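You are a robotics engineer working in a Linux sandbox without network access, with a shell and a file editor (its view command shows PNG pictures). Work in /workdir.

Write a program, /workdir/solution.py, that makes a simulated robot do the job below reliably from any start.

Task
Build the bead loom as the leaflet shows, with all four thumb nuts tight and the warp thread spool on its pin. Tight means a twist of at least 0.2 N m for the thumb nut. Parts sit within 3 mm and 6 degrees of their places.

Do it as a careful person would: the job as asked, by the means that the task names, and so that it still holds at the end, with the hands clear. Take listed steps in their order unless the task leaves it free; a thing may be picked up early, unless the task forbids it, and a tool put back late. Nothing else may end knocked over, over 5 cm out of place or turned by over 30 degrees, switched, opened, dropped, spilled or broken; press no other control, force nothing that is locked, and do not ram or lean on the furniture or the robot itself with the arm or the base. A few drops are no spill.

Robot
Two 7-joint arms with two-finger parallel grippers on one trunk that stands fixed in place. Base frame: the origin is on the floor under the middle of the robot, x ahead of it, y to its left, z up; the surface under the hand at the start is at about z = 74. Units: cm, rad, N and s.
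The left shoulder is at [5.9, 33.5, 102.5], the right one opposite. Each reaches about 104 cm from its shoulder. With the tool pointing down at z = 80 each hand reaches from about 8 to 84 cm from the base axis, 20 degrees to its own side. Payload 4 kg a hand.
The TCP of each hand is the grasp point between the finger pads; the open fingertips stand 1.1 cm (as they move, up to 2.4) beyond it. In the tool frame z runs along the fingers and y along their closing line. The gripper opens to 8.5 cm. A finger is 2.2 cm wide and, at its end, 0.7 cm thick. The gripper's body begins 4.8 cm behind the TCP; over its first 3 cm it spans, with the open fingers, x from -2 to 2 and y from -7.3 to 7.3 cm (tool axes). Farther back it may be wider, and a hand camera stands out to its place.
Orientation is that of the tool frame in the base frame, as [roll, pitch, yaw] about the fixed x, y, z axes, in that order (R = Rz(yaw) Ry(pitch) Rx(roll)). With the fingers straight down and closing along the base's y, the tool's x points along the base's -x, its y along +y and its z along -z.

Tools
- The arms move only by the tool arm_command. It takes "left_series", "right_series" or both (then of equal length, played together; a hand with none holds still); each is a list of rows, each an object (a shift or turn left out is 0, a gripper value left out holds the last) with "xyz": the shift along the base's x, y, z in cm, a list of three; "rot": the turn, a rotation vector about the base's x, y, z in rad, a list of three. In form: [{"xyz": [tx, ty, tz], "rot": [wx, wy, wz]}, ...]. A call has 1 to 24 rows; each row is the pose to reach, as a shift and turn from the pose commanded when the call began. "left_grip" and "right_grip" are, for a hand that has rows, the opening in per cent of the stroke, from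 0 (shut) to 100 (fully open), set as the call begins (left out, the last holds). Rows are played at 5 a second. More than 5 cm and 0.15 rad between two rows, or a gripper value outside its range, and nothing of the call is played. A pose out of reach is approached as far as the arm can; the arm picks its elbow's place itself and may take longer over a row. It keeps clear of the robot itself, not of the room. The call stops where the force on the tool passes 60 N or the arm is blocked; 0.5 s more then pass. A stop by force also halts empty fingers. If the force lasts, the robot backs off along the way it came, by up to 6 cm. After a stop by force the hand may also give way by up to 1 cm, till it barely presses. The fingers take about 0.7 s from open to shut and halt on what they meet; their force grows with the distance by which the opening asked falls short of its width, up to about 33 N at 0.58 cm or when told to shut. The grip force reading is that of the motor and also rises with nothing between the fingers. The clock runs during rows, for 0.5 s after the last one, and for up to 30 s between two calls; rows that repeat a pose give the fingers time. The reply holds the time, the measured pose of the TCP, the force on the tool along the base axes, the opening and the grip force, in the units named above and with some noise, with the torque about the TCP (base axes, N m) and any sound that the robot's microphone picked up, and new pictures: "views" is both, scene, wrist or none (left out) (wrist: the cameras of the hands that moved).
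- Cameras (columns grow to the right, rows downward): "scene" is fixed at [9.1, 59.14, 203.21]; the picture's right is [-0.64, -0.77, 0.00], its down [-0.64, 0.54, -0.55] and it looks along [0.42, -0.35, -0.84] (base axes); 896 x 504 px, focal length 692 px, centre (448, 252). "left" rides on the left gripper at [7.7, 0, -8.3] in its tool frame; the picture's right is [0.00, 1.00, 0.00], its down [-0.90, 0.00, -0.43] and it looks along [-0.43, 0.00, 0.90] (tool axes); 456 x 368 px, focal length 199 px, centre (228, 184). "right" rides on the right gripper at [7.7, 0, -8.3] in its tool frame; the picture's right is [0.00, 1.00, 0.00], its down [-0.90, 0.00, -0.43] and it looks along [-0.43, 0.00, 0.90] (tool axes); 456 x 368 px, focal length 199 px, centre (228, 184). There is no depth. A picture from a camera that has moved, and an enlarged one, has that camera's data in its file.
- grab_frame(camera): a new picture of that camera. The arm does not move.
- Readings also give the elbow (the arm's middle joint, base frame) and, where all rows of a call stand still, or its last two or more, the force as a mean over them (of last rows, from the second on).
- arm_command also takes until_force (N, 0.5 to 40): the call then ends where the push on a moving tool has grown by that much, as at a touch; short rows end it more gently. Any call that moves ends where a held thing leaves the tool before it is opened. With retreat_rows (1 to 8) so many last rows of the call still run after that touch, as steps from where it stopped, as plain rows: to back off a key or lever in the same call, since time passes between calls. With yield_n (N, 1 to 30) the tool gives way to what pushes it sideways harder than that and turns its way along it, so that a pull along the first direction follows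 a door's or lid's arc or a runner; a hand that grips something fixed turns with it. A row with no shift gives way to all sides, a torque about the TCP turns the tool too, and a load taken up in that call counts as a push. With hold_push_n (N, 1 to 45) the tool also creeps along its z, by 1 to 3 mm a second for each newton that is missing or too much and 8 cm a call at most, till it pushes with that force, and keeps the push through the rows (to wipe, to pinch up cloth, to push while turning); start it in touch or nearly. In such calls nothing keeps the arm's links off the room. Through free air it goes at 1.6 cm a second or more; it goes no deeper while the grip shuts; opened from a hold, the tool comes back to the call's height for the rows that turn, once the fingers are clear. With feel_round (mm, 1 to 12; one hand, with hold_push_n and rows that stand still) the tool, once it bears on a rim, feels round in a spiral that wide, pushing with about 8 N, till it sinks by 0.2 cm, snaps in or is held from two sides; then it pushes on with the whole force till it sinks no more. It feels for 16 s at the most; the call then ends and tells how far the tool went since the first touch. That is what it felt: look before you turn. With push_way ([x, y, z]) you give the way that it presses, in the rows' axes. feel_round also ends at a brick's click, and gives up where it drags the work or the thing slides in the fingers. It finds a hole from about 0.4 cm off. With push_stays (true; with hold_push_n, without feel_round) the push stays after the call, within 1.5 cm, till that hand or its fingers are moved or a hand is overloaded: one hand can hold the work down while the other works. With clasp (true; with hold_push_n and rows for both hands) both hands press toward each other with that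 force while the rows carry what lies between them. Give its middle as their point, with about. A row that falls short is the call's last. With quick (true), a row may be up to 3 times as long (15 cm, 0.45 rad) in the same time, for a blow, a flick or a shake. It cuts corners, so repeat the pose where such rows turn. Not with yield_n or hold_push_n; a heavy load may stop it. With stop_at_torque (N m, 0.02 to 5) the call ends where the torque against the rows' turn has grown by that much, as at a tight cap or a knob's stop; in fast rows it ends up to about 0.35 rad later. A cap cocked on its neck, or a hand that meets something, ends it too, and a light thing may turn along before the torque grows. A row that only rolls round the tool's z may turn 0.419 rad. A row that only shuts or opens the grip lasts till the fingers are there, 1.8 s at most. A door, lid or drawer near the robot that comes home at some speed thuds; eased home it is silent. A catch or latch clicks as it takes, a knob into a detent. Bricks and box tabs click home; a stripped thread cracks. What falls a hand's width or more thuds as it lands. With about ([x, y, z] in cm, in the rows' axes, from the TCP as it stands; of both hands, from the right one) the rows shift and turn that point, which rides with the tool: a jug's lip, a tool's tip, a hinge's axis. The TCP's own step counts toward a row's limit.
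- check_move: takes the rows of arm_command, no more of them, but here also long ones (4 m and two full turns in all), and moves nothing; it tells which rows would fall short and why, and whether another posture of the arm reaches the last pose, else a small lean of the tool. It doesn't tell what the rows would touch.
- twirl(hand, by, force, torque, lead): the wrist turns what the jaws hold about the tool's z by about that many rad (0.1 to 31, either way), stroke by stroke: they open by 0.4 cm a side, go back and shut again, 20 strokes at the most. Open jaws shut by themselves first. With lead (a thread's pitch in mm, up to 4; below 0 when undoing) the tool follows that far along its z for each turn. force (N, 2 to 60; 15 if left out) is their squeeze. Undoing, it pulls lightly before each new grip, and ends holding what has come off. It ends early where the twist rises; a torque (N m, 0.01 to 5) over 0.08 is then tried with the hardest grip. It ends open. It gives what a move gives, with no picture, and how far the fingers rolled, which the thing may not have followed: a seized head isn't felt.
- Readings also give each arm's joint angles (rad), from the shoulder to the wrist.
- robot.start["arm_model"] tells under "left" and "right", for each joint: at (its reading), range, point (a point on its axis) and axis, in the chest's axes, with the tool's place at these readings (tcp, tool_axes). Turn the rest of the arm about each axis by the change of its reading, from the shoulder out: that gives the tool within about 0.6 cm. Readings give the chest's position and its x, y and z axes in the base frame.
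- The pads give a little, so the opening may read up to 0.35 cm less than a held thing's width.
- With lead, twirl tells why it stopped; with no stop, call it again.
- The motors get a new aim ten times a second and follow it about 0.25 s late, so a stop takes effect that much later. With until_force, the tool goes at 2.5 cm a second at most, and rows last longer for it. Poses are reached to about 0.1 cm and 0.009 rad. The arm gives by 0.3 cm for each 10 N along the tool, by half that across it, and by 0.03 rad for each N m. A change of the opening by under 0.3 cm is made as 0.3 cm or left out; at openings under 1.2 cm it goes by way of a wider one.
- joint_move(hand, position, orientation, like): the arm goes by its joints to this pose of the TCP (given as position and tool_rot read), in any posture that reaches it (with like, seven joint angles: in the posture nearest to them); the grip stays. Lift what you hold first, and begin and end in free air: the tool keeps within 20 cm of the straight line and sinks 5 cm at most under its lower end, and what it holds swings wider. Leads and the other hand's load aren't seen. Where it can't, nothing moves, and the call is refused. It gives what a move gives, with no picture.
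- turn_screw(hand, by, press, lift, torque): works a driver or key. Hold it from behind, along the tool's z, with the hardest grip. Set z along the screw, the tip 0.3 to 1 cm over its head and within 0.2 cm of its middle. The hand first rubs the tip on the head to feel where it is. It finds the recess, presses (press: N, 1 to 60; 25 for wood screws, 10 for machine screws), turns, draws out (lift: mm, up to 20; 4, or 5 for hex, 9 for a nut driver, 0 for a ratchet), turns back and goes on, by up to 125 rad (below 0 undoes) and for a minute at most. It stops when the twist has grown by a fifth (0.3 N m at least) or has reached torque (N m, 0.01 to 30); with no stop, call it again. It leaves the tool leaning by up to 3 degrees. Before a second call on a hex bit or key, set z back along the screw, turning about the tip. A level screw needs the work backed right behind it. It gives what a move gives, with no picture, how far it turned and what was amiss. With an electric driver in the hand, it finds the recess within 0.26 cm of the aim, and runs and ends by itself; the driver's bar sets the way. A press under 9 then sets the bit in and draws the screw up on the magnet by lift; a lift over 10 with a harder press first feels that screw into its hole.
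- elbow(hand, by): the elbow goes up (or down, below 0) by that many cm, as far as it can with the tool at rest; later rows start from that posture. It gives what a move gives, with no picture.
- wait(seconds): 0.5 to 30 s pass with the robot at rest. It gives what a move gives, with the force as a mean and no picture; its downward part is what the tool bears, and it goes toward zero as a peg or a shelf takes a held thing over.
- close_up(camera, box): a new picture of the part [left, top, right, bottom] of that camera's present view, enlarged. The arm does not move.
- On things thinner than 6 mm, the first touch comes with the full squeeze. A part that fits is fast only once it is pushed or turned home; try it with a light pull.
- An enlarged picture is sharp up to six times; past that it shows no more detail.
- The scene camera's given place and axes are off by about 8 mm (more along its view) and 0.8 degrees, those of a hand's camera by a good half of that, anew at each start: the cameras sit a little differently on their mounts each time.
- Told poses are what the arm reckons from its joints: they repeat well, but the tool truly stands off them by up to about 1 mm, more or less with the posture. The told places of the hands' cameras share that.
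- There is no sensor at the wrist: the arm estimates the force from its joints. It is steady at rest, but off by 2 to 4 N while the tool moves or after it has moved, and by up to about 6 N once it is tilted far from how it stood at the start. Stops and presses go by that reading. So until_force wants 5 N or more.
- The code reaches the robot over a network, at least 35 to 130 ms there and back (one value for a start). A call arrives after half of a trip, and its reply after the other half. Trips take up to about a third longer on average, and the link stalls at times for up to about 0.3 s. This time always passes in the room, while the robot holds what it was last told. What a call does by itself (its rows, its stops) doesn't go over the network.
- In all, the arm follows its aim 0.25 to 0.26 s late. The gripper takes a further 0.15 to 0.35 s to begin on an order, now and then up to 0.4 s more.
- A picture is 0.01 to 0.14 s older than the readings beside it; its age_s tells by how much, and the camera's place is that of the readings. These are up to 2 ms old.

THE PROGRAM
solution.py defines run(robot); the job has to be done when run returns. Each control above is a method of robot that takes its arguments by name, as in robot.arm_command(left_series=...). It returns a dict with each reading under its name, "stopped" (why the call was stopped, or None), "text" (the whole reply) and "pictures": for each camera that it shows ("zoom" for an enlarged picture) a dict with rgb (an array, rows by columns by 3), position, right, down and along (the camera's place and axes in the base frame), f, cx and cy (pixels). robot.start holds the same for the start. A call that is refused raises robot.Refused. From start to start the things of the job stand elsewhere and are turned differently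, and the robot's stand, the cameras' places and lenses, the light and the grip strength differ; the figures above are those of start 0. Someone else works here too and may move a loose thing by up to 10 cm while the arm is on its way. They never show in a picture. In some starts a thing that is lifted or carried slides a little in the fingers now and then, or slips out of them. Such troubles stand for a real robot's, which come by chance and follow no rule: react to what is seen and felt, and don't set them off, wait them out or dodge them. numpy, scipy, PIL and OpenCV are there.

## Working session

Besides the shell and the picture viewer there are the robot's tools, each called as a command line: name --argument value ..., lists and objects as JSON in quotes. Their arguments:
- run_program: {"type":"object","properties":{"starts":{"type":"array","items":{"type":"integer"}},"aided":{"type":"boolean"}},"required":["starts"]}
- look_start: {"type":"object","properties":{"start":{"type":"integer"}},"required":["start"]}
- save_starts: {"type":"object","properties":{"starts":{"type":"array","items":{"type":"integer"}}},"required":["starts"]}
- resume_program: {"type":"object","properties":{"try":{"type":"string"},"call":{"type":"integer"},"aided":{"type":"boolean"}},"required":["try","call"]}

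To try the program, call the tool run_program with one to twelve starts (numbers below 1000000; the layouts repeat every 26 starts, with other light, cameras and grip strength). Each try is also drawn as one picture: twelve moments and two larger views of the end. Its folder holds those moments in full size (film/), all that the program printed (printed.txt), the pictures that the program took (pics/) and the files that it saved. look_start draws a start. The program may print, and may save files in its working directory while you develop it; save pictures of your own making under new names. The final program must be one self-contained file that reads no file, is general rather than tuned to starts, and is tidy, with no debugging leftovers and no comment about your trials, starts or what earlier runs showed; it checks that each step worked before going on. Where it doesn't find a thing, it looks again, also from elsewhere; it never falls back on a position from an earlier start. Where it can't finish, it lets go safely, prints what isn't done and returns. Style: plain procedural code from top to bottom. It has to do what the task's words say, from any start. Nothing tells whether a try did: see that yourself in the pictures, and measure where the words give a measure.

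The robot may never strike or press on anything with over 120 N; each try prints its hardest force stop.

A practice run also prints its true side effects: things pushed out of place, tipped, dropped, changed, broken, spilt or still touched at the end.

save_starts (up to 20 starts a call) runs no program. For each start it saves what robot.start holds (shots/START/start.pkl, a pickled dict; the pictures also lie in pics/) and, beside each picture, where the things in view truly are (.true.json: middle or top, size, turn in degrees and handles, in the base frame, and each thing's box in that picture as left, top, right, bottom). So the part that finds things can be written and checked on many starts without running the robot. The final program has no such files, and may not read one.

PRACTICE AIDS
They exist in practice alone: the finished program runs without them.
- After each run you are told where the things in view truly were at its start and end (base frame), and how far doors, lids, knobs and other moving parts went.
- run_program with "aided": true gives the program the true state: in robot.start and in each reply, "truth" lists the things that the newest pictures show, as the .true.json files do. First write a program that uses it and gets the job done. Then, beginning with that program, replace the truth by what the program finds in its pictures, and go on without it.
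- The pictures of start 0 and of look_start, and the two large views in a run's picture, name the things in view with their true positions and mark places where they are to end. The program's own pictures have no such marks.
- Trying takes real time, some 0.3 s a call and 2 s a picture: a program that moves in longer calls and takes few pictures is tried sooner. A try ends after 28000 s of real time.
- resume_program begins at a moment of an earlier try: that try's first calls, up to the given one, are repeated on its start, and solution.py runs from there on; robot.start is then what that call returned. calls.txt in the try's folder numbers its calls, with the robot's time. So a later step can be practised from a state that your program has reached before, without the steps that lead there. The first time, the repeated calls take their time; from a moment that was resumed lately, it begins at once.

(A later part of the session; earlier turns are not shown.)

```bash
cd /workdir; cat src/e_plan.py; cat dev/build.py dev/hook.py dev/dv.py
```

```text
# ---------------------------------------------------------------- choosing grasps

ROUND = ("nut", "spool", "stud")
# For each part: its width in the jaws, and how high in its own frame the fingertips may end.
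GRIPS = {"side": (1.6, (1.6, 2.5)), "rail": (1.6, (0.2,)), "roller": (2.4, (-0.95,)), "bridge": (1.4, (1.4,)),
         "nut": (2.55, (0.45,)), "spool": (3.15, (1.8,)), "stud": (0.6, (3.0,))}


def make_grasp(width, point, tilt, lean=0.0, cost=0.0, across=False):
    """A grasp in a part's frame. The fingertips end at the height of the point; the jaws close along y, or across."""
    tool = make_pose(turn=(lean, 0, 0)) @ tilted((0, 0, 0), 0, tilt)
    tool = make_pose(turn=across * np.pi / 2 * UP) @ tool
    pads = np.array(point) + (np.cos(tilt) + 0.75 * np.sin(tilt)) * UP
    return {"tool": shifted(tool, pads - (tip_reach(width) - 1) * tool[:3, 2]), "width": width,
            "cost": cost + 3 * tilt + 12 * abs(lean), "square": lean == 0 and not across}


def grasps_of(kind):
    """The ways to take an upright part. Those that aren't square only serve to fetch it from afar."""
    width, heights = GRIPS[kind]
    tilts = (0, 0.15, 0.3, 0.45, 0.6, 0.75)
    shifts = (0, 3, -3) if kind in ("side", "rail") else (0,)
    grasps = [make_grasp(width, (x, 0, z), tilt, cost=0.5 * abs(x) + 2 * (z - heights[0]))
              for x in shifts for z in heights for tilt in tilts]
    if kind in ("side", "rail", "bridge"):
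        grasps += [make_grasp(width, (x, 0, heights[0] + 0.9 * abs(lean)), tilt, lean, 0.3 * abs(x))
                   for x in ((0,) if kind == "bridge" else (0, -6, -11)) for tilt in (0, 0.3, 0.6)
                   for lean in (0.15, -0.15, 0.3, -0.3, 0.42, -0.42)]
        grasps += [dict(make_grasp(width, (x, 0, heights[0]), tilt, cost=0.5 * abs(x)), square=False)
                   for x in (-7, -11) for tilt in tilts if kind != "bridge"]
    if kind == "roller":
        grasps += [make_grasp(7.0, (0, 0, z), tilt, cost=3, across=True)
                   for tilt, z in ((0.3, 0.3), (0.5, 0.15), (0.7, 0.05), (0.9, -0.1))]
    if kind == "nut":
        grasps = [dict(grasp, square=index == 0) for index, grasp in enumerate(grasps)]
    return grasps


GRASPS = {kind: grasps_of(kind) for kind in GRIPS}
TAKE_MARGINS = (0.9, 0.55, 0.3)  # between each finger and the part
PUT_MARGINS = (0.5, 0.3)


def alike(kind, pose):
    """The poses in which the part looks the same as in this one."""
    count = 24 if kind in ROUND else 2
    return [pose @ make_pose(turn=2 * np.pi * k / count * UP) for k in range(count)]


def overhead(kind, pose, grasp):
    """The tool's pose at the height of travel, straight over where it holds the part."""
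    tool = pose @ grasp["tool"]
    return shifted(tool, max(CARRY - lowest([make_thing(kind, pose), hand_at(tool, grasp["width"])]), 0) * UP)


def reach_cost(hand, kind, pose, grasp):
    tool = pose @ grasp["tool"]
    if norm(wrist_of(hand, tool)) > REACH:
        return np.inf
    return max(strain(hand, tool), strain(hand, overhead(kind, pose, grasp)))


def free_opening(pose, grasp, obstacles, margins):
    """The widest of these openings with which the hand can come straight down to the grasp, or None."""
    tool = pose @ grasp["tool"]
    fixtures = [thing for thing in obstacles if thing["kind"] == "leaflet"]
    for opening in [min(grasp["width"] + 2 * margin, STROKE) for margin in margins]:
        hands = [hand_at(shifted(tool, height * UP), opening) for height in (0, 2, 4.5, 8)]
        if lowest(hands[:1]) > 0.1 and clearance(hands, fixtures, 1.5) > 1.2 and clearance(hands, obstacles, 0.3) > 0.12:
            return opening
    return None


def reachable_ends(hand, kind, pose, grasp):
    """The alike poses at which the hand reaches this grasp, each with its cost, the easiest first."""
    ends = [(reach_cost(hand, kind, same, grasp), same) for same in alike(kind, pose)]
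    return sorted([end for end in ends if end[0] < np.inf], key=lambda end: end[0])


def free_end(ends, grasp, obstacles, margins):
    """The first of these ends that leaves room for the hand: its pose and the opening; or None."""
    for _, pose in ends:
        opening = free_opening(pose, grasp, obstacles, margins)
        if opening:
            return {"pose": pose, "opening": opening}
    return None


def grasp_cost(hand, kind, grasp):
    """Grasps that have gone wrong before come later."""
    return grasp["cost"] + 3 * world["failures"].count((hand, kind, grasp["cost"]))


def plan_direct(parts, seat):
    """The easiest way to take one of these parts and set it in its seat with the same grasp, or None."""
    kind, options = parts[0]["kind"], []
    for hand in HANDS:
        for grasp in [grasp for grasp in GRASPS[kind] if grasp["square"]]:
            puts = reachable_ends(hand, kind, seat, grasp)
            for part in parts if puts else ():
                takes = reachable_ends(hand, kind, part["pose"], grasp)
                if takes:
                    cost = grasp_cost(hand, kind, grasp) + takes[0][0] + puts[0][0] + 0.02 * norm(centre_of(part) - seat[:3, 3])
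                    options.append((cost, hand, part, grasp, takes, puts))
    for _, hand, part, grasp, takes, puts in sorted(options, key=lambda option: option[0]):
        obstacles = without(all_things(), part)
        take = free_end(takes, grasp, obstacles, TAKE_MARGINS)
        put = take and free_end(puts, grasp, obstacles, PUT_MARGINS)
        if put:
            return {"hand": hand, "part": part, "grasp": grasp, "take": take, "put": put}
    return None


def ways_to_take(parts):
    """The ways in which a hand can take one of these parts, the easiest first."""
    options = []
    for part in parts:
        for hand in HANDS:
            for grasp in GRASPS[part["kind"]]:
                takes = reachable_ends(hand, part["kind"], part["pose"], grasp)
                if takes:
                    options.append((grasp_cost(hand, part["kind"], grasp) + takes[0][0], hand, part, grasp, takes))
    for _, hand, part, grasp, takes in sorted(options, key=lambda option: option[0]):
        take = free_end(takes, grasp, without(all_things(), part), TAKE_MARGINS)
        if take:
            yield {"hand": hand, "part": part, "grasp": grasp, "take": take}


def free_ground(obstacles):
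    """For each cell of the table's map, how far it is to the nearest obstacle or to the table's edge."""
    free = world["top"].astype(np.uint8)
    for thing in obstacles:
        rows, columns = cell_of(apply(thing["pose"], thing["shape"]["corners"]))
        cv2.fillConvexPoly(free, cv2.convexHull(np.c_[columns, rows].astype(np.int32)), 0)
    return cv2.distanceTransform(free, cv2.DIST_L2, 3) * CELL


def free_spot(hand, kind, pose, grasp, obstacles, seat=None):
    """Where the hand can stand the part on the table, near this pose; given a seat, within reach for seating it."""
    room = free_ground(obstacles)
    onward = [(other, way) for other in HANDS for way in GRASPS[kind]
              if seat is not None and way["square"] and way["cost"] < 2 and reachable_ends(other, kind, seat, way)]
    spots = GRID[::8, ::8][room[::8, ::8] > 4]
    found = []
    for spot in spots[np.argsort(norm(spots - pose[:2, 3]))]:
        for turn in (0, 0.4, -0.4, 0.8, -0.8, 1.2, -1.2, 1.6, -1.6):
            there = make_pose((*spot, 0), (yaw_of(pose) + turn) * UP) @ resting(kind)
            cost = 0.15 * norm(spot - pose[:2, 3]) + 0.5 * abs(turn)
            if room[cell_of(apply(there, SHAPES[kind]["edges"][::7, :3]))].min() < 2.5:
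                continue
            cost += reach_cost(hand, kind, there, grasp)
            if seat is not None and cost < np.inf:
                cost += min([reach_cost(other, kind, same, way) + way["cost"] for other, way in onward
                             for same in alike(kind, there)[::4 if kind in ROUND else 1]], default=np.inf)
            if cost < np.inf:
                found.append((cost, there))
        if len(found) > 150:
            break
    return free_end(sorted(found, key=lambda end: end[0]), grasp, obstacles, PUT_MARGINS)


def plan_relay(parts, seat=None, keep_out=()):
    """A way to move one of these parts to a free spot on the table, or None."""
    for plan in islice(ways_to_take(parts), 6):
        obstacles = without(all_things(), plan["part"]) + list(keep_out)
        plan["put"] = free_spot(plan["hand"], plan["part"]["kind"], plan["take"]["pose"], plan["grasp"], obstacles, seat)
        if plan["put"]:
            return plan
    return None


import glob,sys,re
src=''.join(open(f).read() for f in sorted(glob.glob('/workdir/src/[a-z]_*.py')))
if 'final' in sys.argv:
    src=''.join(l for l in src.splitlines(True) if not l.rstrip().endswith('#D'))
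else:
    src+=open('/workdir/dev/hook.py').read()
    for f in sys.argv[1:]: src+=open(f).read()
open('/workdir/solution.py','w').write(src); compile(src,'s','exec'); print(len(src.splitlines()),'lines')


import pickle as _pk, builtins as _bi, time as _tm, traceback as _tb
np.set_printoptions(precision=3, suppress=True, linewidth=200)
_LOG = []; _S = {'t': 0, 'n': 0}
_F = open('log.txt', 'w')
def print(*a):
    _bi.print('[%d %.0f]' % (_S['n'], _S['t']), *a, flush=True, file=_F)
    if str(a[0]).startswith('The loom'): _bi.print(*a)
class _Spy:
    def __init__(s, r): s.r = r; s.start = r.start; s.Refused = r.Refused
    def __getattr__(s, k):
        f = getattr(s.r, k)
        def g(*a, **kw):
            _S['n'] += 1
            r = f(*a, **kw); _S['t'] = r.get('time', _S['t']); _S['last'] = r
            snd = [l for l in r.get('text', '').split('\n') if 'sound' in l.lower() or 'heard' in l.lower()]
            if snd: print('   SOUND', snd)
            return r
        return g
_look = look
def look(hand):
    v = _look(hand); a = arms[hand]; r = _S['last']
    _LOG.append(dict(n=_S['n'], hand=hand, pic=r['pictures'][hand], width=a['width'], truth=r.get('truth'), mount=world['mount'][hand],
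                     held=(a['held']['kind'], a['in_hand']) if a['held'] else None,
                     things=[(t['kind'], t['pose']) for t in all_things()], nfit=len(world['fitted'])))
    return v
_run = run
def run(robot):
    t0 = _tm.process_time()
    try: _run(_Spy(robot))
    except Exception: _bi.print(_tb.format_exc())
    print('cpu %.0f' % (_tm.process_time() - t0))
    _pk.dump((_LOG, world.get('gains')), open('looks.pkl', 'wb'))
import pickle,glob,sys,time
from PIL import Image
for f in sorted(glob.glob('/workdir/src/[a-c]_*.py')): exec(compile(open(f).read(),f,'exec'))
np.set_printoptions(precision=3,suppress=True,linewidth=170)
KIND={'loom base':'base','loom side':'side','loom top rail':'rail','warp roller':'roller','spring bridge':'bridge','warp thread spool':'spool','thumb nut':'nut'}
def true_thing(t):
    k=KIND[t['name']]; y=np.radians(t['yaw']); c=np.array(t['centre'],float); c[2]=t['foot_top_z'][0]
    if k in('roller','bridge'): y+=np.pi/2
    if k=='roller': c[2]+=1.3
    if k=='base':
        y+=np.pi; c[:2]+=2.85*np.array([np.cos(y),np.sin(y)])
    return make_thing(k,make_pose(c,(0,0,y)))
def loadlog(f):
    L,T=pickle.load(open(f,'rb'))
    world['gains']={h:colour_cast([p for p in L if p['hand']==h and p['tag']=='survey']) for h in HANDS}
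    world['mount']={h:NOMINAL_MOUNT.copy() for h in HANDS}; world['table']=74.0; world['top']=np.ones(GRID.shape[:2],bool)
    V=[dict(make_view(p['hand'],p,p['width']),tag=p['tag']) for p in L]
    return V,[true_thing(t) for t in T if t['name'] in KIND]
PAL=np.array([[128,128,128],[0,200,200],[255,230,0],[120,60,20],[255,0,80],[0,0,0]],np.uint8)
def draw(view,things,others=(),k=1,reach=.15):
    im=cv2.resize(view['rgb'].astype(np.uint8),None,fx=k,fy=k,interpolation=cv2.INTER_CUBIC)
    for t in things:
        l=outline(view,t,list(things)+list(others)); f=match_edges(view,l,reach)
        for p,g,s in zip(l['pixels'],f,l['scale']):
            u,v=(p*k).astype(int); im[max(v-(k>1),0):v+1,max(u-(k>1),0):u+1]=(0,255,0) if abs(g)<1+.1*s else (255,0,255)
    return im
def show(ims,cols=4,out='/tmp/a.png'):
    ims=list(ims); ims+=[ims[0]*0]*(-len(ims)%cols)
    Image.fromarray(np.vstack([np.hstack(ims[i:i+cols]) for i in range(0,len(ims),cols)])).save(out)
def off(a,b):
    d=inverse(b['pose'])@a['pose']; return np.r_[d[:3,3],np.degrees(turn_of(d))]
```

```bash
cd /workdir; cat src/f_job.py
```

```text
# ---------------------------------------------------------------- keeping track of the table

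def missing(kind):
    held = [arm["held"] for arm in arms.values() if arm["held"]]
    return COUNTS[kind] - sum(thing["kind"] == kind for thing in all_things() + held)


def move_loom(pose):
    """Takes the base to be at this pose, and with it all that has been fitted."""
    shift = pose @ inverse(world["base"]["pose"])
    for thing in [world["base"]] + world["fitted"]:
        thing["pose"] = shift @ thing["pose"]


def locate_loom(views):
    """Measures the base anew. False if it doesn't show where it was, nor elsewhere."""
    for anew in (False, True):
        found = find_base(views, world["fixtures"]) if anew else world["base"]
        if found is None:
            break
        before = world["base"]["pose"]
        move_loom(found["pose"])
        for reaches in ((1.2, 0.6), (0.3, 0.15)):
            base = dict(world["base"])
            score = confirm(views, base, without(all_things(), world["base"]), reaches=reaches)
            move_loom(base["pose"])
        print('   loom', anew, 'score %.2f' % score, (inverse(before) @ base['pose'])[:2, 3], '%.4f' % turn_of(inverse(before) @ base['pose'])[2], base['spread'][:2])  #D
        if score > 0.4:
            return True
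        move_loom(before)
    return False


def review(views, parts):
    """Measures these loose parts anew, and forgets those that are gone."""
    for part in parts:
        others, trial = without(all_things(), part), dict(part)
        match = colour_match(views, part, others)
        if match is None:
            continue
        if confirm(views, trial, others) > 0.45:
            part.update(trial)
        elif match < 0.3:
            print('   gone', part['kind'], centre_of(part), match, trial['score'])  #D
            world["loose"] = without(world["loose"], part)
            world["lost_near"] = centre_of(part)


def find_missing(views):
    for kind in list(COUNTS)[1:]:
        while missing(kind) > 0:
            part = find_part(views, kind, all_things())
            if part is None:
                break
            print('   found', kind, centre_of(part), '%.2f' % part['score'])  #D
            world["loose"].append(part)


def survey_poses(hand):
    """Places from which the camera sees the table; all of them are higher than the leaflet."""
    s, z = SIGN[hand], world["table"]
    return [tilted((50, 38 * s, z + 31), 0, 0), tilted((64, 44 * s, z + 33), 0, 0.5), tilted((64, 6 * s, z + 32), -0.3 * s, 0.7),
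            tilted((48, 6 * s, z + 31), -1.4 * s, 0.2), tilted((52, 26 * s, z + 31), 1.3 * s, 0.3)]


def views_of(hand, point, headings=(0, -1.6, 1.3), height=19):
    """Views of a point from some sides, as far as the arm gets there. The camera looks down from nearly above it."""
    take_turn(hand)
    views = []
    for heading in headings:
        for back in range(0, 40, 2):
            near = point[:2] + (back + 4) * (SHOULDERS[hand] - point)[:2] / norm((SHOULDERS[hand] - point)[:2])
            tool = tilted((*near, world["table"] + height), SIGN[hand] * heading, 0.25)
            if strain(hand, tool, REACH - 1) < np.inf and clearance(moving_things(hand, tool), world["fixtures"]) > 2.5:
                travel(hand, tool)
                views.append(look(hand))
                break
    return views


def nearer_hand(point):
    return "left" if point[1] > 0 else "right"


def search(kind):
    """Looks for a missing part: first where one was lost, then all over the table."""
    views = []
    if world["lost_near"] is not None:
        views = views_of(nearer_hand(world["lost_near"]), world["lost_near"], height=24)
        world["lost_near"] = None
        locate_loom(views)
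        review(views, world["loose"])
        find_missing(views)
    if missing(kind) > 0:
        for hand in HANDS:
            take_turn(hand)
            for tool in survey_poses(hand):
                travel(hand, shifted(tool, np.r_[np.random.uniform(-3, 3, 2), 0]))
                views.append(look(hand))
        locate_loom(views)
        review(views, world["loose"])
        find_missing(views)


def get_ready(robot):
    """Brings both arms into their working posture, surveys the table and calibrates the cameras."""
    world.update(robot=robot, table=74.0, mount={hand: NOMINAL_MOUNT for hand in HANDS}, top=np.ones(GRID.shape[:2], bool),
                 base=None, fitted=[], loose=[], fixtures=[], failures=[], lost_near=None)
    note(robot.start)
    pictures = {hand: [robot.start["pictures"][hand]] for hand in HANDS}
    for hand, arm in arms.items():
        arm.update(held=None, parked=False, aim=arm["tool"])
        home = survey_poses(hand)[0]
        note(robot.joint_move(hand=hand, position=home[:3, 3].tolist(), orientation=[np.pi, 0, 0],
                              like=[-0.2, 0.4, -0.2, 1.4, 0.1, 1.35, 0]))
        arm["aim"] = home
    for hand in HANDS:
        for tool in survey_poses(hand):
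            go(hand, tool)
            pictures[hand].append(play(hand, [arms[hand]["aim"]], views="wrist")["pictures"][hand])
        go(hand, survey_poses(hand)[0])
    world["gains"] = {hand: colour_cast(pictures[hand]) for hand in HANDS}
    views = [make_view(hand, picture, STROKE) for hand in HANDS for picture in pictures[hand]]
    base = world["base"] = find_base(views, [])
    if base is None:
        raise Trouble("the base isn't to be seen")
    calibrate(views, [base], (2.0, 1.2, 0.6, 0.3))
    world["top"] = table_top(views, base)
    leaflet = find_leaflet(views, [base])
    world["fixtures"] = [leaflet] if leaflet else []
    find_missing(views)
    for hand in HANDS:
        close = views_of(hand, centre_of(base) + (0, 8 * SIGN[hand], 0), (1.4, 0, -1.4, -2.6), 15)
        review(close, world["loose"])
        calibrate([view for view in views if view["hand"] == hand] + close, [base] + world["loose"], (0.6, 0.3, 0.15, 0.15))
        print('mount', hand, (inverse(NOMINAL_MOUNT) @ world['mount'][hand])[:3, 3], turn_of(inverse(NOMINAL_MOUNT) @ world['mount'][hand]))  #D


# ---------------------------------------------------------------- taking and putting down

def look_at_part(hand, part, grasp):
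    """Measures the part from where the hand is about to take it."""
    tool = part["pose"] @ grasp["tool"]
    tool = tool @ make_pose((0, 0, (overhead(part["kind"], part["pose"], grasp)[2, 3] - tool[2, 3]) / tool[2, 2]))
    take_turn(hand)
    travel(hand, tool)
    set_opening(hand, STROKE)
    views, before = [look(hand)], dict(part)
    if confirm(views, dict(part), all_things_but(part)) < 0.6:
        print('   second look', confirm(views, dict(part), all_things_but(part)))  #D
        views += views_of(hand, centre_of(part), (-1.2, 1.2))
    part["score"] = 0
    review(views, [near for near in world["loose"] if gap(near, part, 6) < 6])
    print('   seen', part['kind'], '%.2f' % part['score'], centre_of(part), centre_of(part) - centre_of(before))  #D
    if part["score"] == 0:
        world["loose"], world["lost_near"] = without(world["loose"], part), centre_of(part)
    if part["score"] == 0 or norm(centre_of(part) - centre_of(before)) > 1.5:
        raise Trouble(f"the {part['kind']} isn't where it was")


def all_things_but(part):
    return without(all_things(), part)


def close_on(hand, kind, pose, grasp, opening):
    """Comes down on the thing and grips it."""
    tool = pose @ grasp["tool"]
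    travel(hand, overhead(kind, pose, grasp))
    set_opening(hand, opening)
    if not go(hand, tool, 0.5, until_force=9) and norm(arms[hand]["tool"][:3, 3] - tool[:3, 3]) > 0.3:
        raise Trouble(f"the hand met something on its way down to the {kind}")
    set_opening(hand, 0)
    print('   grip', hand, kind, arms[hand]['width'], (inverse(tool) @ arms[hand]['tool'])[:3, 3], turn_of(inverse(tool) @ arms[hand]['tool']))  #D
    if not -0.45 < arms[hand]["width"] - grasp["width"] < (0.3 if grasp["square"] else 1.5):
        set_opening(hand, opening)
        raise Trouble(f"the fingers didn't close on the {kind}")


def take(plan):
    hand, part, grasp = plan["hand"], plan["part"], plan["grasp"]
    part["pose"] = plan["take"]["pose"]
    look_at_part(hand, part, grasp)
    opening = free_opening(part["pose"], grasp, all_things_but(part), TAKE_MARGINS)
    if opening is None:
        raise Trouble(f"there is no room to take the {part['kind']}")
    close_on(hand, part["kind"], part["pose"], grasp, opening)
    # Shutting the jaws has centred the part between them; the rest of the arm's miss stays.
    miss = inverse(arms[hand]["tool"]) @ part["pose"] @ grasp["tool"]
    in_hand = make_pose(miss[:3, 3] * (1, 0, 1), turn_of(miss) * (0, 1, 0)) @ inverse(grasp["tool"])
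    arms[hand].update(held=part, in_hand=in_hand, grasp=grasp)
    world["loose"] = without(world["loose"], part)
    rise(hand)
    check_grip(hand)


def check_grip(hand):
    arm = arms[hand]
    if arm["width"] < arm["grasp"]["width"] - 0.6:
        kind, arm["held"], world["lost_near"] = arm["held"]["kind"], None, arm["tool"][:3, 3]
        raise Trouble(f"the {kind} has slipped out of the fingers")


def look_holding(hand):
    """A view with a part in the hand. Notes how the part has slid in the fingers, if it has."""
    arm, view = arms[hand], look(hand)
    check_grip(hand)
    part = make_thing(arm["held"]["kind"], view["tool"] @ arm["in_hand"])
    if arm["grasp"]["square"]:
        trial = dict(part)
        score = confirm([view], trial, all_things(), (0.6, 0.01, 0.6, 0.002, 0.15, 0.002), (0.8, 0.4, 0.2, 0.15))
        slide = inverse(part["pose"]) @ trial["pose"]
        print('   held %.2f' % score, slide[[0, 2], 3], '%.3f' % turn_of(slide)[1], trial['spread'][[0, 2, 4]], 'w', arm['width'])  #D
        if score > 0.4 and norm(apply(slide, part["shape"]["corners"]) - part["shape"]["corners"]).max() > 0.3:
            print('   SLID')  #D
            part, arm["in_hand"] = trial, inverse(view["tool"]) @ trial["pose"]
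    view["carried"] = [part]
    return view


def let_go(hand, opening):
    """Opens the fingers and lifts the hand clear. Gives the part, where it was left."""
    arm = arms[hand]
    part = dict(arm["held"], pose=arm["tool"] @ arm["in_hand"])
    set_opening(hand, opening)
    arm["held"] = None
    rise(hand)
    return part


def put_down(hand, put):
    """Stands the held part on the table."""
    arm = arms[hand]
    kind = arm["held"]["kind"]
    travel(hand, overhead(kind, put["pose"], arm["grasp"]))
    look_holding(hand)
    tool = put["pose"] @ inverse(arm["in_hand"])
    if strain(hand, tool, REACH + 0.6) == np.inf or lowest([hand_at(tool, put["opening"])]) < 0:
        tool = put["pose"] @ arm["grasp"]["tool"]
    go(hand, shifted(tool, 3 * UP), 2.0)
    go(hand, shifted(tool, -0.05 * UP), 0.3, until_force=6)
    check_grip(hand)
    part = dict(let_go(hand, put["opening"]), pose=put["pose"])
    world["loose"].append(part)


def relay(plan):
    print('relay', plan['hand'], plan['part']['kind'], centre_of(plan['part']), '->', plan['put']['pose'][:2, 3], 'cost %.1f' % plan['grasp']['cost'], plan['grasp']['square'])  #D
    take(plan)
    put_down(plan["hand"], plan["put"])


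def clear_hands():
    """After a step has gone wrong: stands what a hand holds on the table, and lifts the hands clear."""
    for hand, arm in arms.items():
        try:
            if arm["held"]:
                check_grip(hand)
                rise(hand)
                put = free_spot(hand, arm["held"]["kind"], arm["tool"] @ arm["in_hand"], arm["grasp"], all_things())
                if put:
                    put_down(hand, put)
        except Trouble as trouble:
            print(trouble)
        if not arm["parked"]:
            rise(hand)


# ---------------------------------------------------------------- building the loom

def loom_seat(x, y, z, yaw=0.0):
    return make_pose((x, y, z), yaw * UP)


# The leaflet's steps: the part, its seats in the loom's frame, and how high it is when it begins to go in.
STEPS = [
    ("side", [loom_seat(0, y, BASE_TOP) for y in (-STUD, STUD)], STUD_TOP),
    ("roller", [loom_seat(x, 0, BASE_TOP + 3.52, np.pi / 2) for x in (-ROLLER_X, ROLLER_X)], BASE_TOP + 5.3),
    ("bridge", [loom_seat(x, 0, BASE_TOP + 2.75, np.pi / 2) for x in (-BRIDGE_X, BRIDGE_X)], BASE_TOP + 4),
    ("rail", [loom_seat(0, y, BASE_TOP + 4) for y in (-STUD, STUD)], STUD_TOP),
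    ("nut", [loom_seat(x, y, BASE_TOP + 5.2) for x, y in STUDS], STUD_TOP),
    ("spool", [loom_seat(PIN_X, 0, BASE_TOP)], PIN_TOP),
]


def studs_in_reach(base, margin):
    """Whether a hand can stand upright over each stud, as it must to turn the nut."""
    def reach(hand, stud):
        return norm(np.r_[stud[:2], world["table"] + CARRY + 2.9 + WRIST] - SHOULDERS[hand])

    return all(min(reach(hand, stud) for hand in HANDS) < REACH - margin for stud in apply(base, [(x, y, 0) for x, y in STUDS]))


def plan_drag():
    """The shortest pull that brings the studs within reach, with the parts that lie in its way."""
    base, options = world["base"], []
    for angle in np.arange(-0.6, 0.61, 0.2):
        shifts = [length * np.array([-np.cos(angle), np.sin(angle), 0]) for length in np.arange(1, 20, 0.5)]
        shift = next((shift for shift in shifts if studs_in_reach(shifted(base["pose"], shift), 1.2)), None)
        if shift is not None:
            swept = [make_thing("base", shifted(base["pose"], share * shift)) for share in (0.5, 1.15)]
            in_way = [part for part in world["loose"] if clearance([part], swept) < 1.5]
            off_table = not world["top"][cell_of(apply(swept[1]["pose"], base["shape"]["corners"]))].all()
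            options.append((norm(shift) + 4 * abs(angle) + 8 * len(in_way) + 30 * off_table, shift, swept, in_way))
    if not options:
        raise Trouble("the base is out of reach")
    return min(options, key=lambda option: option[0])[1:]


def drag_base():
    """Clears the way and pulls the base nearer by the stud that is next to its middle."""
    shift, swept, in_way = plan_drag()
    print('drag', shift, [part['kind'] for part in in_way])  #D
    if in_way:
        plan = plan_relay(in_way[:1], keep_out=swept)
        if plan is None:
            raise Trouble(f"a {in_way[0]['kind']} lies in the base's way")
        return relay(plan)
    seat = min((loom_seat(-STUD, y, 0) for y in (-STUD, STUD)), key=lambda seat: (world["base"]["pose"] @ seat)[0, 3])
    options = [(cost + grasp_cost(hand, "stud", grasp), hand, grasp, pose) for hand in HANDS for grasp in GRASPS["stud"][:4]
               for cost, pose in reachable_ends(hand, "stud", world["base"]["pose"] @ seat, grasp)]
    for _, hand, grasp, pose in sorted(options, key=lambda option: option[0]):
        if free_opening(pose, grasp, world["loose"] + world["fixtures"], (1.0,)):
            break
    else:
        raise Trouble("no hand can get at the base's stud")
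    seat = inverse(world["base"]["pose"]) @ pose
    if not locate_loom(views_of(hand, pose[:3, 3], (0,))) or norm((world["base"]["pose"] @ seat - pose)[:3, 3]) > 1.5:
        raise Trouble("the base isn't where it was")
    close_on(hand, "stud", world["base"]["pose"] @ seat, grasp, 2.6)
    start = arms[hand]["tool"]
    go(hand, shifted(arms[hand]["aim"], shift), 0.5, until_force=20)
    move_loom(shifted(world["base"]["pose"], (arms[hand]["tool"] - start)[:3, 3] * (1, 1, 0)))
    set_opening(hand, 2.6)
    rise(hand)
    locate_loom(views_of(hand, centre_of(world["base"]), (0, -1.4)))


def true_seat(kind, seat, views):
    """Where the part belongs. Rollers and bridges lie in the sides, which have some play on their studs."""
    pose = world["base"]["pose"] @ seat
    if kind in ("roller", "bridge"):
        sides = [thing for thing in world["fitted"] if thing["kind"] == "side"]
        fit(views, sides, (0.05, 0.05, 0.01, 0.005, 0.001, 0.01), all_things(), (0.3, 0.15))
        notches = [min(apply(side["pose"], [(seat[0, 3], 0, 0), (-seat[0, 3], 0, 0)]), key=lambda notch: norm(notch - pose[:3, 3]))
                   for side in sides]
        print('   notches', [apply(inverse(world['base']['pose']), n)[:2] for n in notches])  #D
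        pose = shifted(pose, (np.mean(notches, 0) - pose[:3, 3]) * (1, 1, 0))
    return pose


def insert(hand, seat, entry):
    """Carries the held part to its seat and lowers it in, measuring the loom and the part on the way."""
    arm = arms[hand]
    kind, depth = arm["held"]["kind"], entry - seat[2, 3]
    top = overhead(kind, world["base"]["pose"] @ seat, arm["grasp"])
    views = []
    for forward in (8, 5, 2, 0):
        tool = shifted(top, forward * top[:3, 0] * (1, 1, 0) + 4 * UP)
        if strain(hand, tool) < np.inf and clearance(moving_things(hand, tool), world["fixtures"]) > 2.5:
            travel(hand, tool)
            views.append(look_holding(hand))
            break
    before = world["base"]["pose"]
    travel(hand, top)
    views.append(look_holding(hand))
    if not locate_loom(views) or norm((world["base"]["pose"] - before)[:3, 3]) > 1.5:
        raise Trouble("the base isn't where it was")
    for offset in ((0, 0), (0, 0), (0.15, 0), (-0.15, 0), (0, 0.15), (0, -0.15), (0.3, 0), (-0.3, 0)):
        tool = true_seat(kind, seat, views) @ inverse(arm["in_hand"])
        must_go(hand, shifted(tool, (depth + 1.5) * UP), 2.0)
        views = views[:2] + [look_holding(hand)]
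        if not locate_loom(views):
            raise Trouble("the base isn't where it was")
        tool = true_seat(kind, seat, views) @ make_pose((*offset, 0)) @ inverse(arm["in_hand"])
        if kind == "nut" and (norm(arm["in_hand"][:2, 3]) > 0.2 or arm["in_hand"][2, 2] > -0.998):
            raise Trouble("the nut has slid in the fingers")
        must_go(hand, shifted(tool, (depth + 2) * UP), 2.0)
        must_go(hand, shifted(tool, (depth + 0.5) * UP), 0.5)
        print('   miss', (inverse(tool) @ arm['tool'])[:2, 3], turn_of(inverse(tool) @ arm['tool']))  #D
        for force in (6, 10, 14):
            go(hand, shifted(tool, -0.5 * UP), 0.3, until_force=force)
            left = arm["tool"][2, 3] - tool[2, 3]
            print('   pushed', force, 'left %.2f of %.2f' % (left, depth), (inverse(tool) @ arm['tool'])[:2, 3])  #D
            check_grip(hand)
            if left < 0.2 or kind == "nut":
                return
            if left > depth - 0.4:
                break
    raise Trouble(f"the {kind} doesn't go in")


def tighten(hand):
    """Turns the nut down its stud till it is tight."""
    arm, robot = arms[hand], world["robot"]
    for _ in range(6):
        reply = note(robot.twirl(hand=hand, by=20, lead=1.0, torque=0.25))
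        arm["aim"] = arm["tool"]
        print('   twirl', arm['tool'][:3, 3], reply['stopped'], [line for line in reply['text'].split('\n') if 'rolled' in line or 'strokes' in line], reply[hand + '_wrist_torque'], reply[hand + '_ft_force'], '%.2f' % arm['roll'])  #D
        if reply["stopped"]:
            break


def check_seated(hand, part, seat):
    """Whether the part shows in its seat, within the task's limits."""
    set_opening(hand, STROKE)
    views = [look(hand)]
    for more in (False, True):
        if more:
            views += views_of(hand, centre_of(part), (-1.2, 1.2))
        locate_loom(views)
        trial = dict(part, pose=world["base"]["pose"] @ seat)
        score = confirm(views, trial, all_things(), (0.3, 0.3, 0.3, 0.03, 0.03, 0.03), (0.6, 0.3, 0.15))
        error = inverse(world["base"]["pose"] @ seat) @ trial["pose"]
        print('   seated %.2f' % score, error[:3, 3], turn_of(error))  #D
        if score > 0.45 and norm(error[:3, 3]) < 0.3 and norm(turn_of(error)) < 0.08:
            return True
    return False


def fit_part(kind, seat, entry):
    """One move toward filling this seat: a search, fetching a part nearer, or seating it."""
    if not studs_in_reach(world["base"]["pose"], 0.3) and not world["fitted"]:
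        return drag_base()
    parts = [part for part in world["loose"] if part["kind"] == kind]
    if not parts:
        return search(kind)
    plan = plan_direct(parts, world["base"]["pose"] @ seat)
    if plan is None:
        plan = plan_relay(parts, world["base"]["pose"] @ seat)
        if plan is None:
            raise Trouble(f"no hand can bring a {kind} to its seat")
        return relay(plan)
    hand, put = plan["hand"], inverse(world["base"]["pose"]) @ plan["put"]["pose"]
    print('fit', kind, hand, 'cost %.2f' % plan['grasp']['cost'], centre_of(plan['part']), '->', plan['put']['pose'][:2, 3], plan['take']['opening'], plan['put']['opening'])  #D
    take(plan)
    insert(hand, put, entry)
    if kind == "nut":
        tighten(hand)
    part = let_go(hand, max(plan["put"]["opening"], arms[hand]["width"]))
    if not check_seated(hand, part, put):
        print('   NOT SEATED')  #D
    world["fitted"].append(dict(part, seat=seat, pose=world["base"]["pose"] @ put))


def is_filled(seat):
    return any(thing["seat"] is seat for thing in world["fitted"])


def build():
    for kind, seats, entry in STEPS:
        for seat in sorted(seats, key=lambda seat: -(world["base"]["pose"] @ seat)[0, 3]):
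            for _ in range(14):
                try:
                    fit_part(kind, seat, entry)
                except Trouble as trouble:
                    print(f"Trying again: {trouble}.")
                    clear_hands()
                if is_filled(seat):
                    break
            else:
                raise Trouble(f"a {kind} couldn't be fitted")


def run(robot):
    try:
        get_ready(robot)
        build()
        print("The loom is built.")
    except (Trouble, robot.Refused) as trouble:
        print(f"The loom isn't finished: {trouble}.")
    for hand in HANDS:
        park(hand)
```

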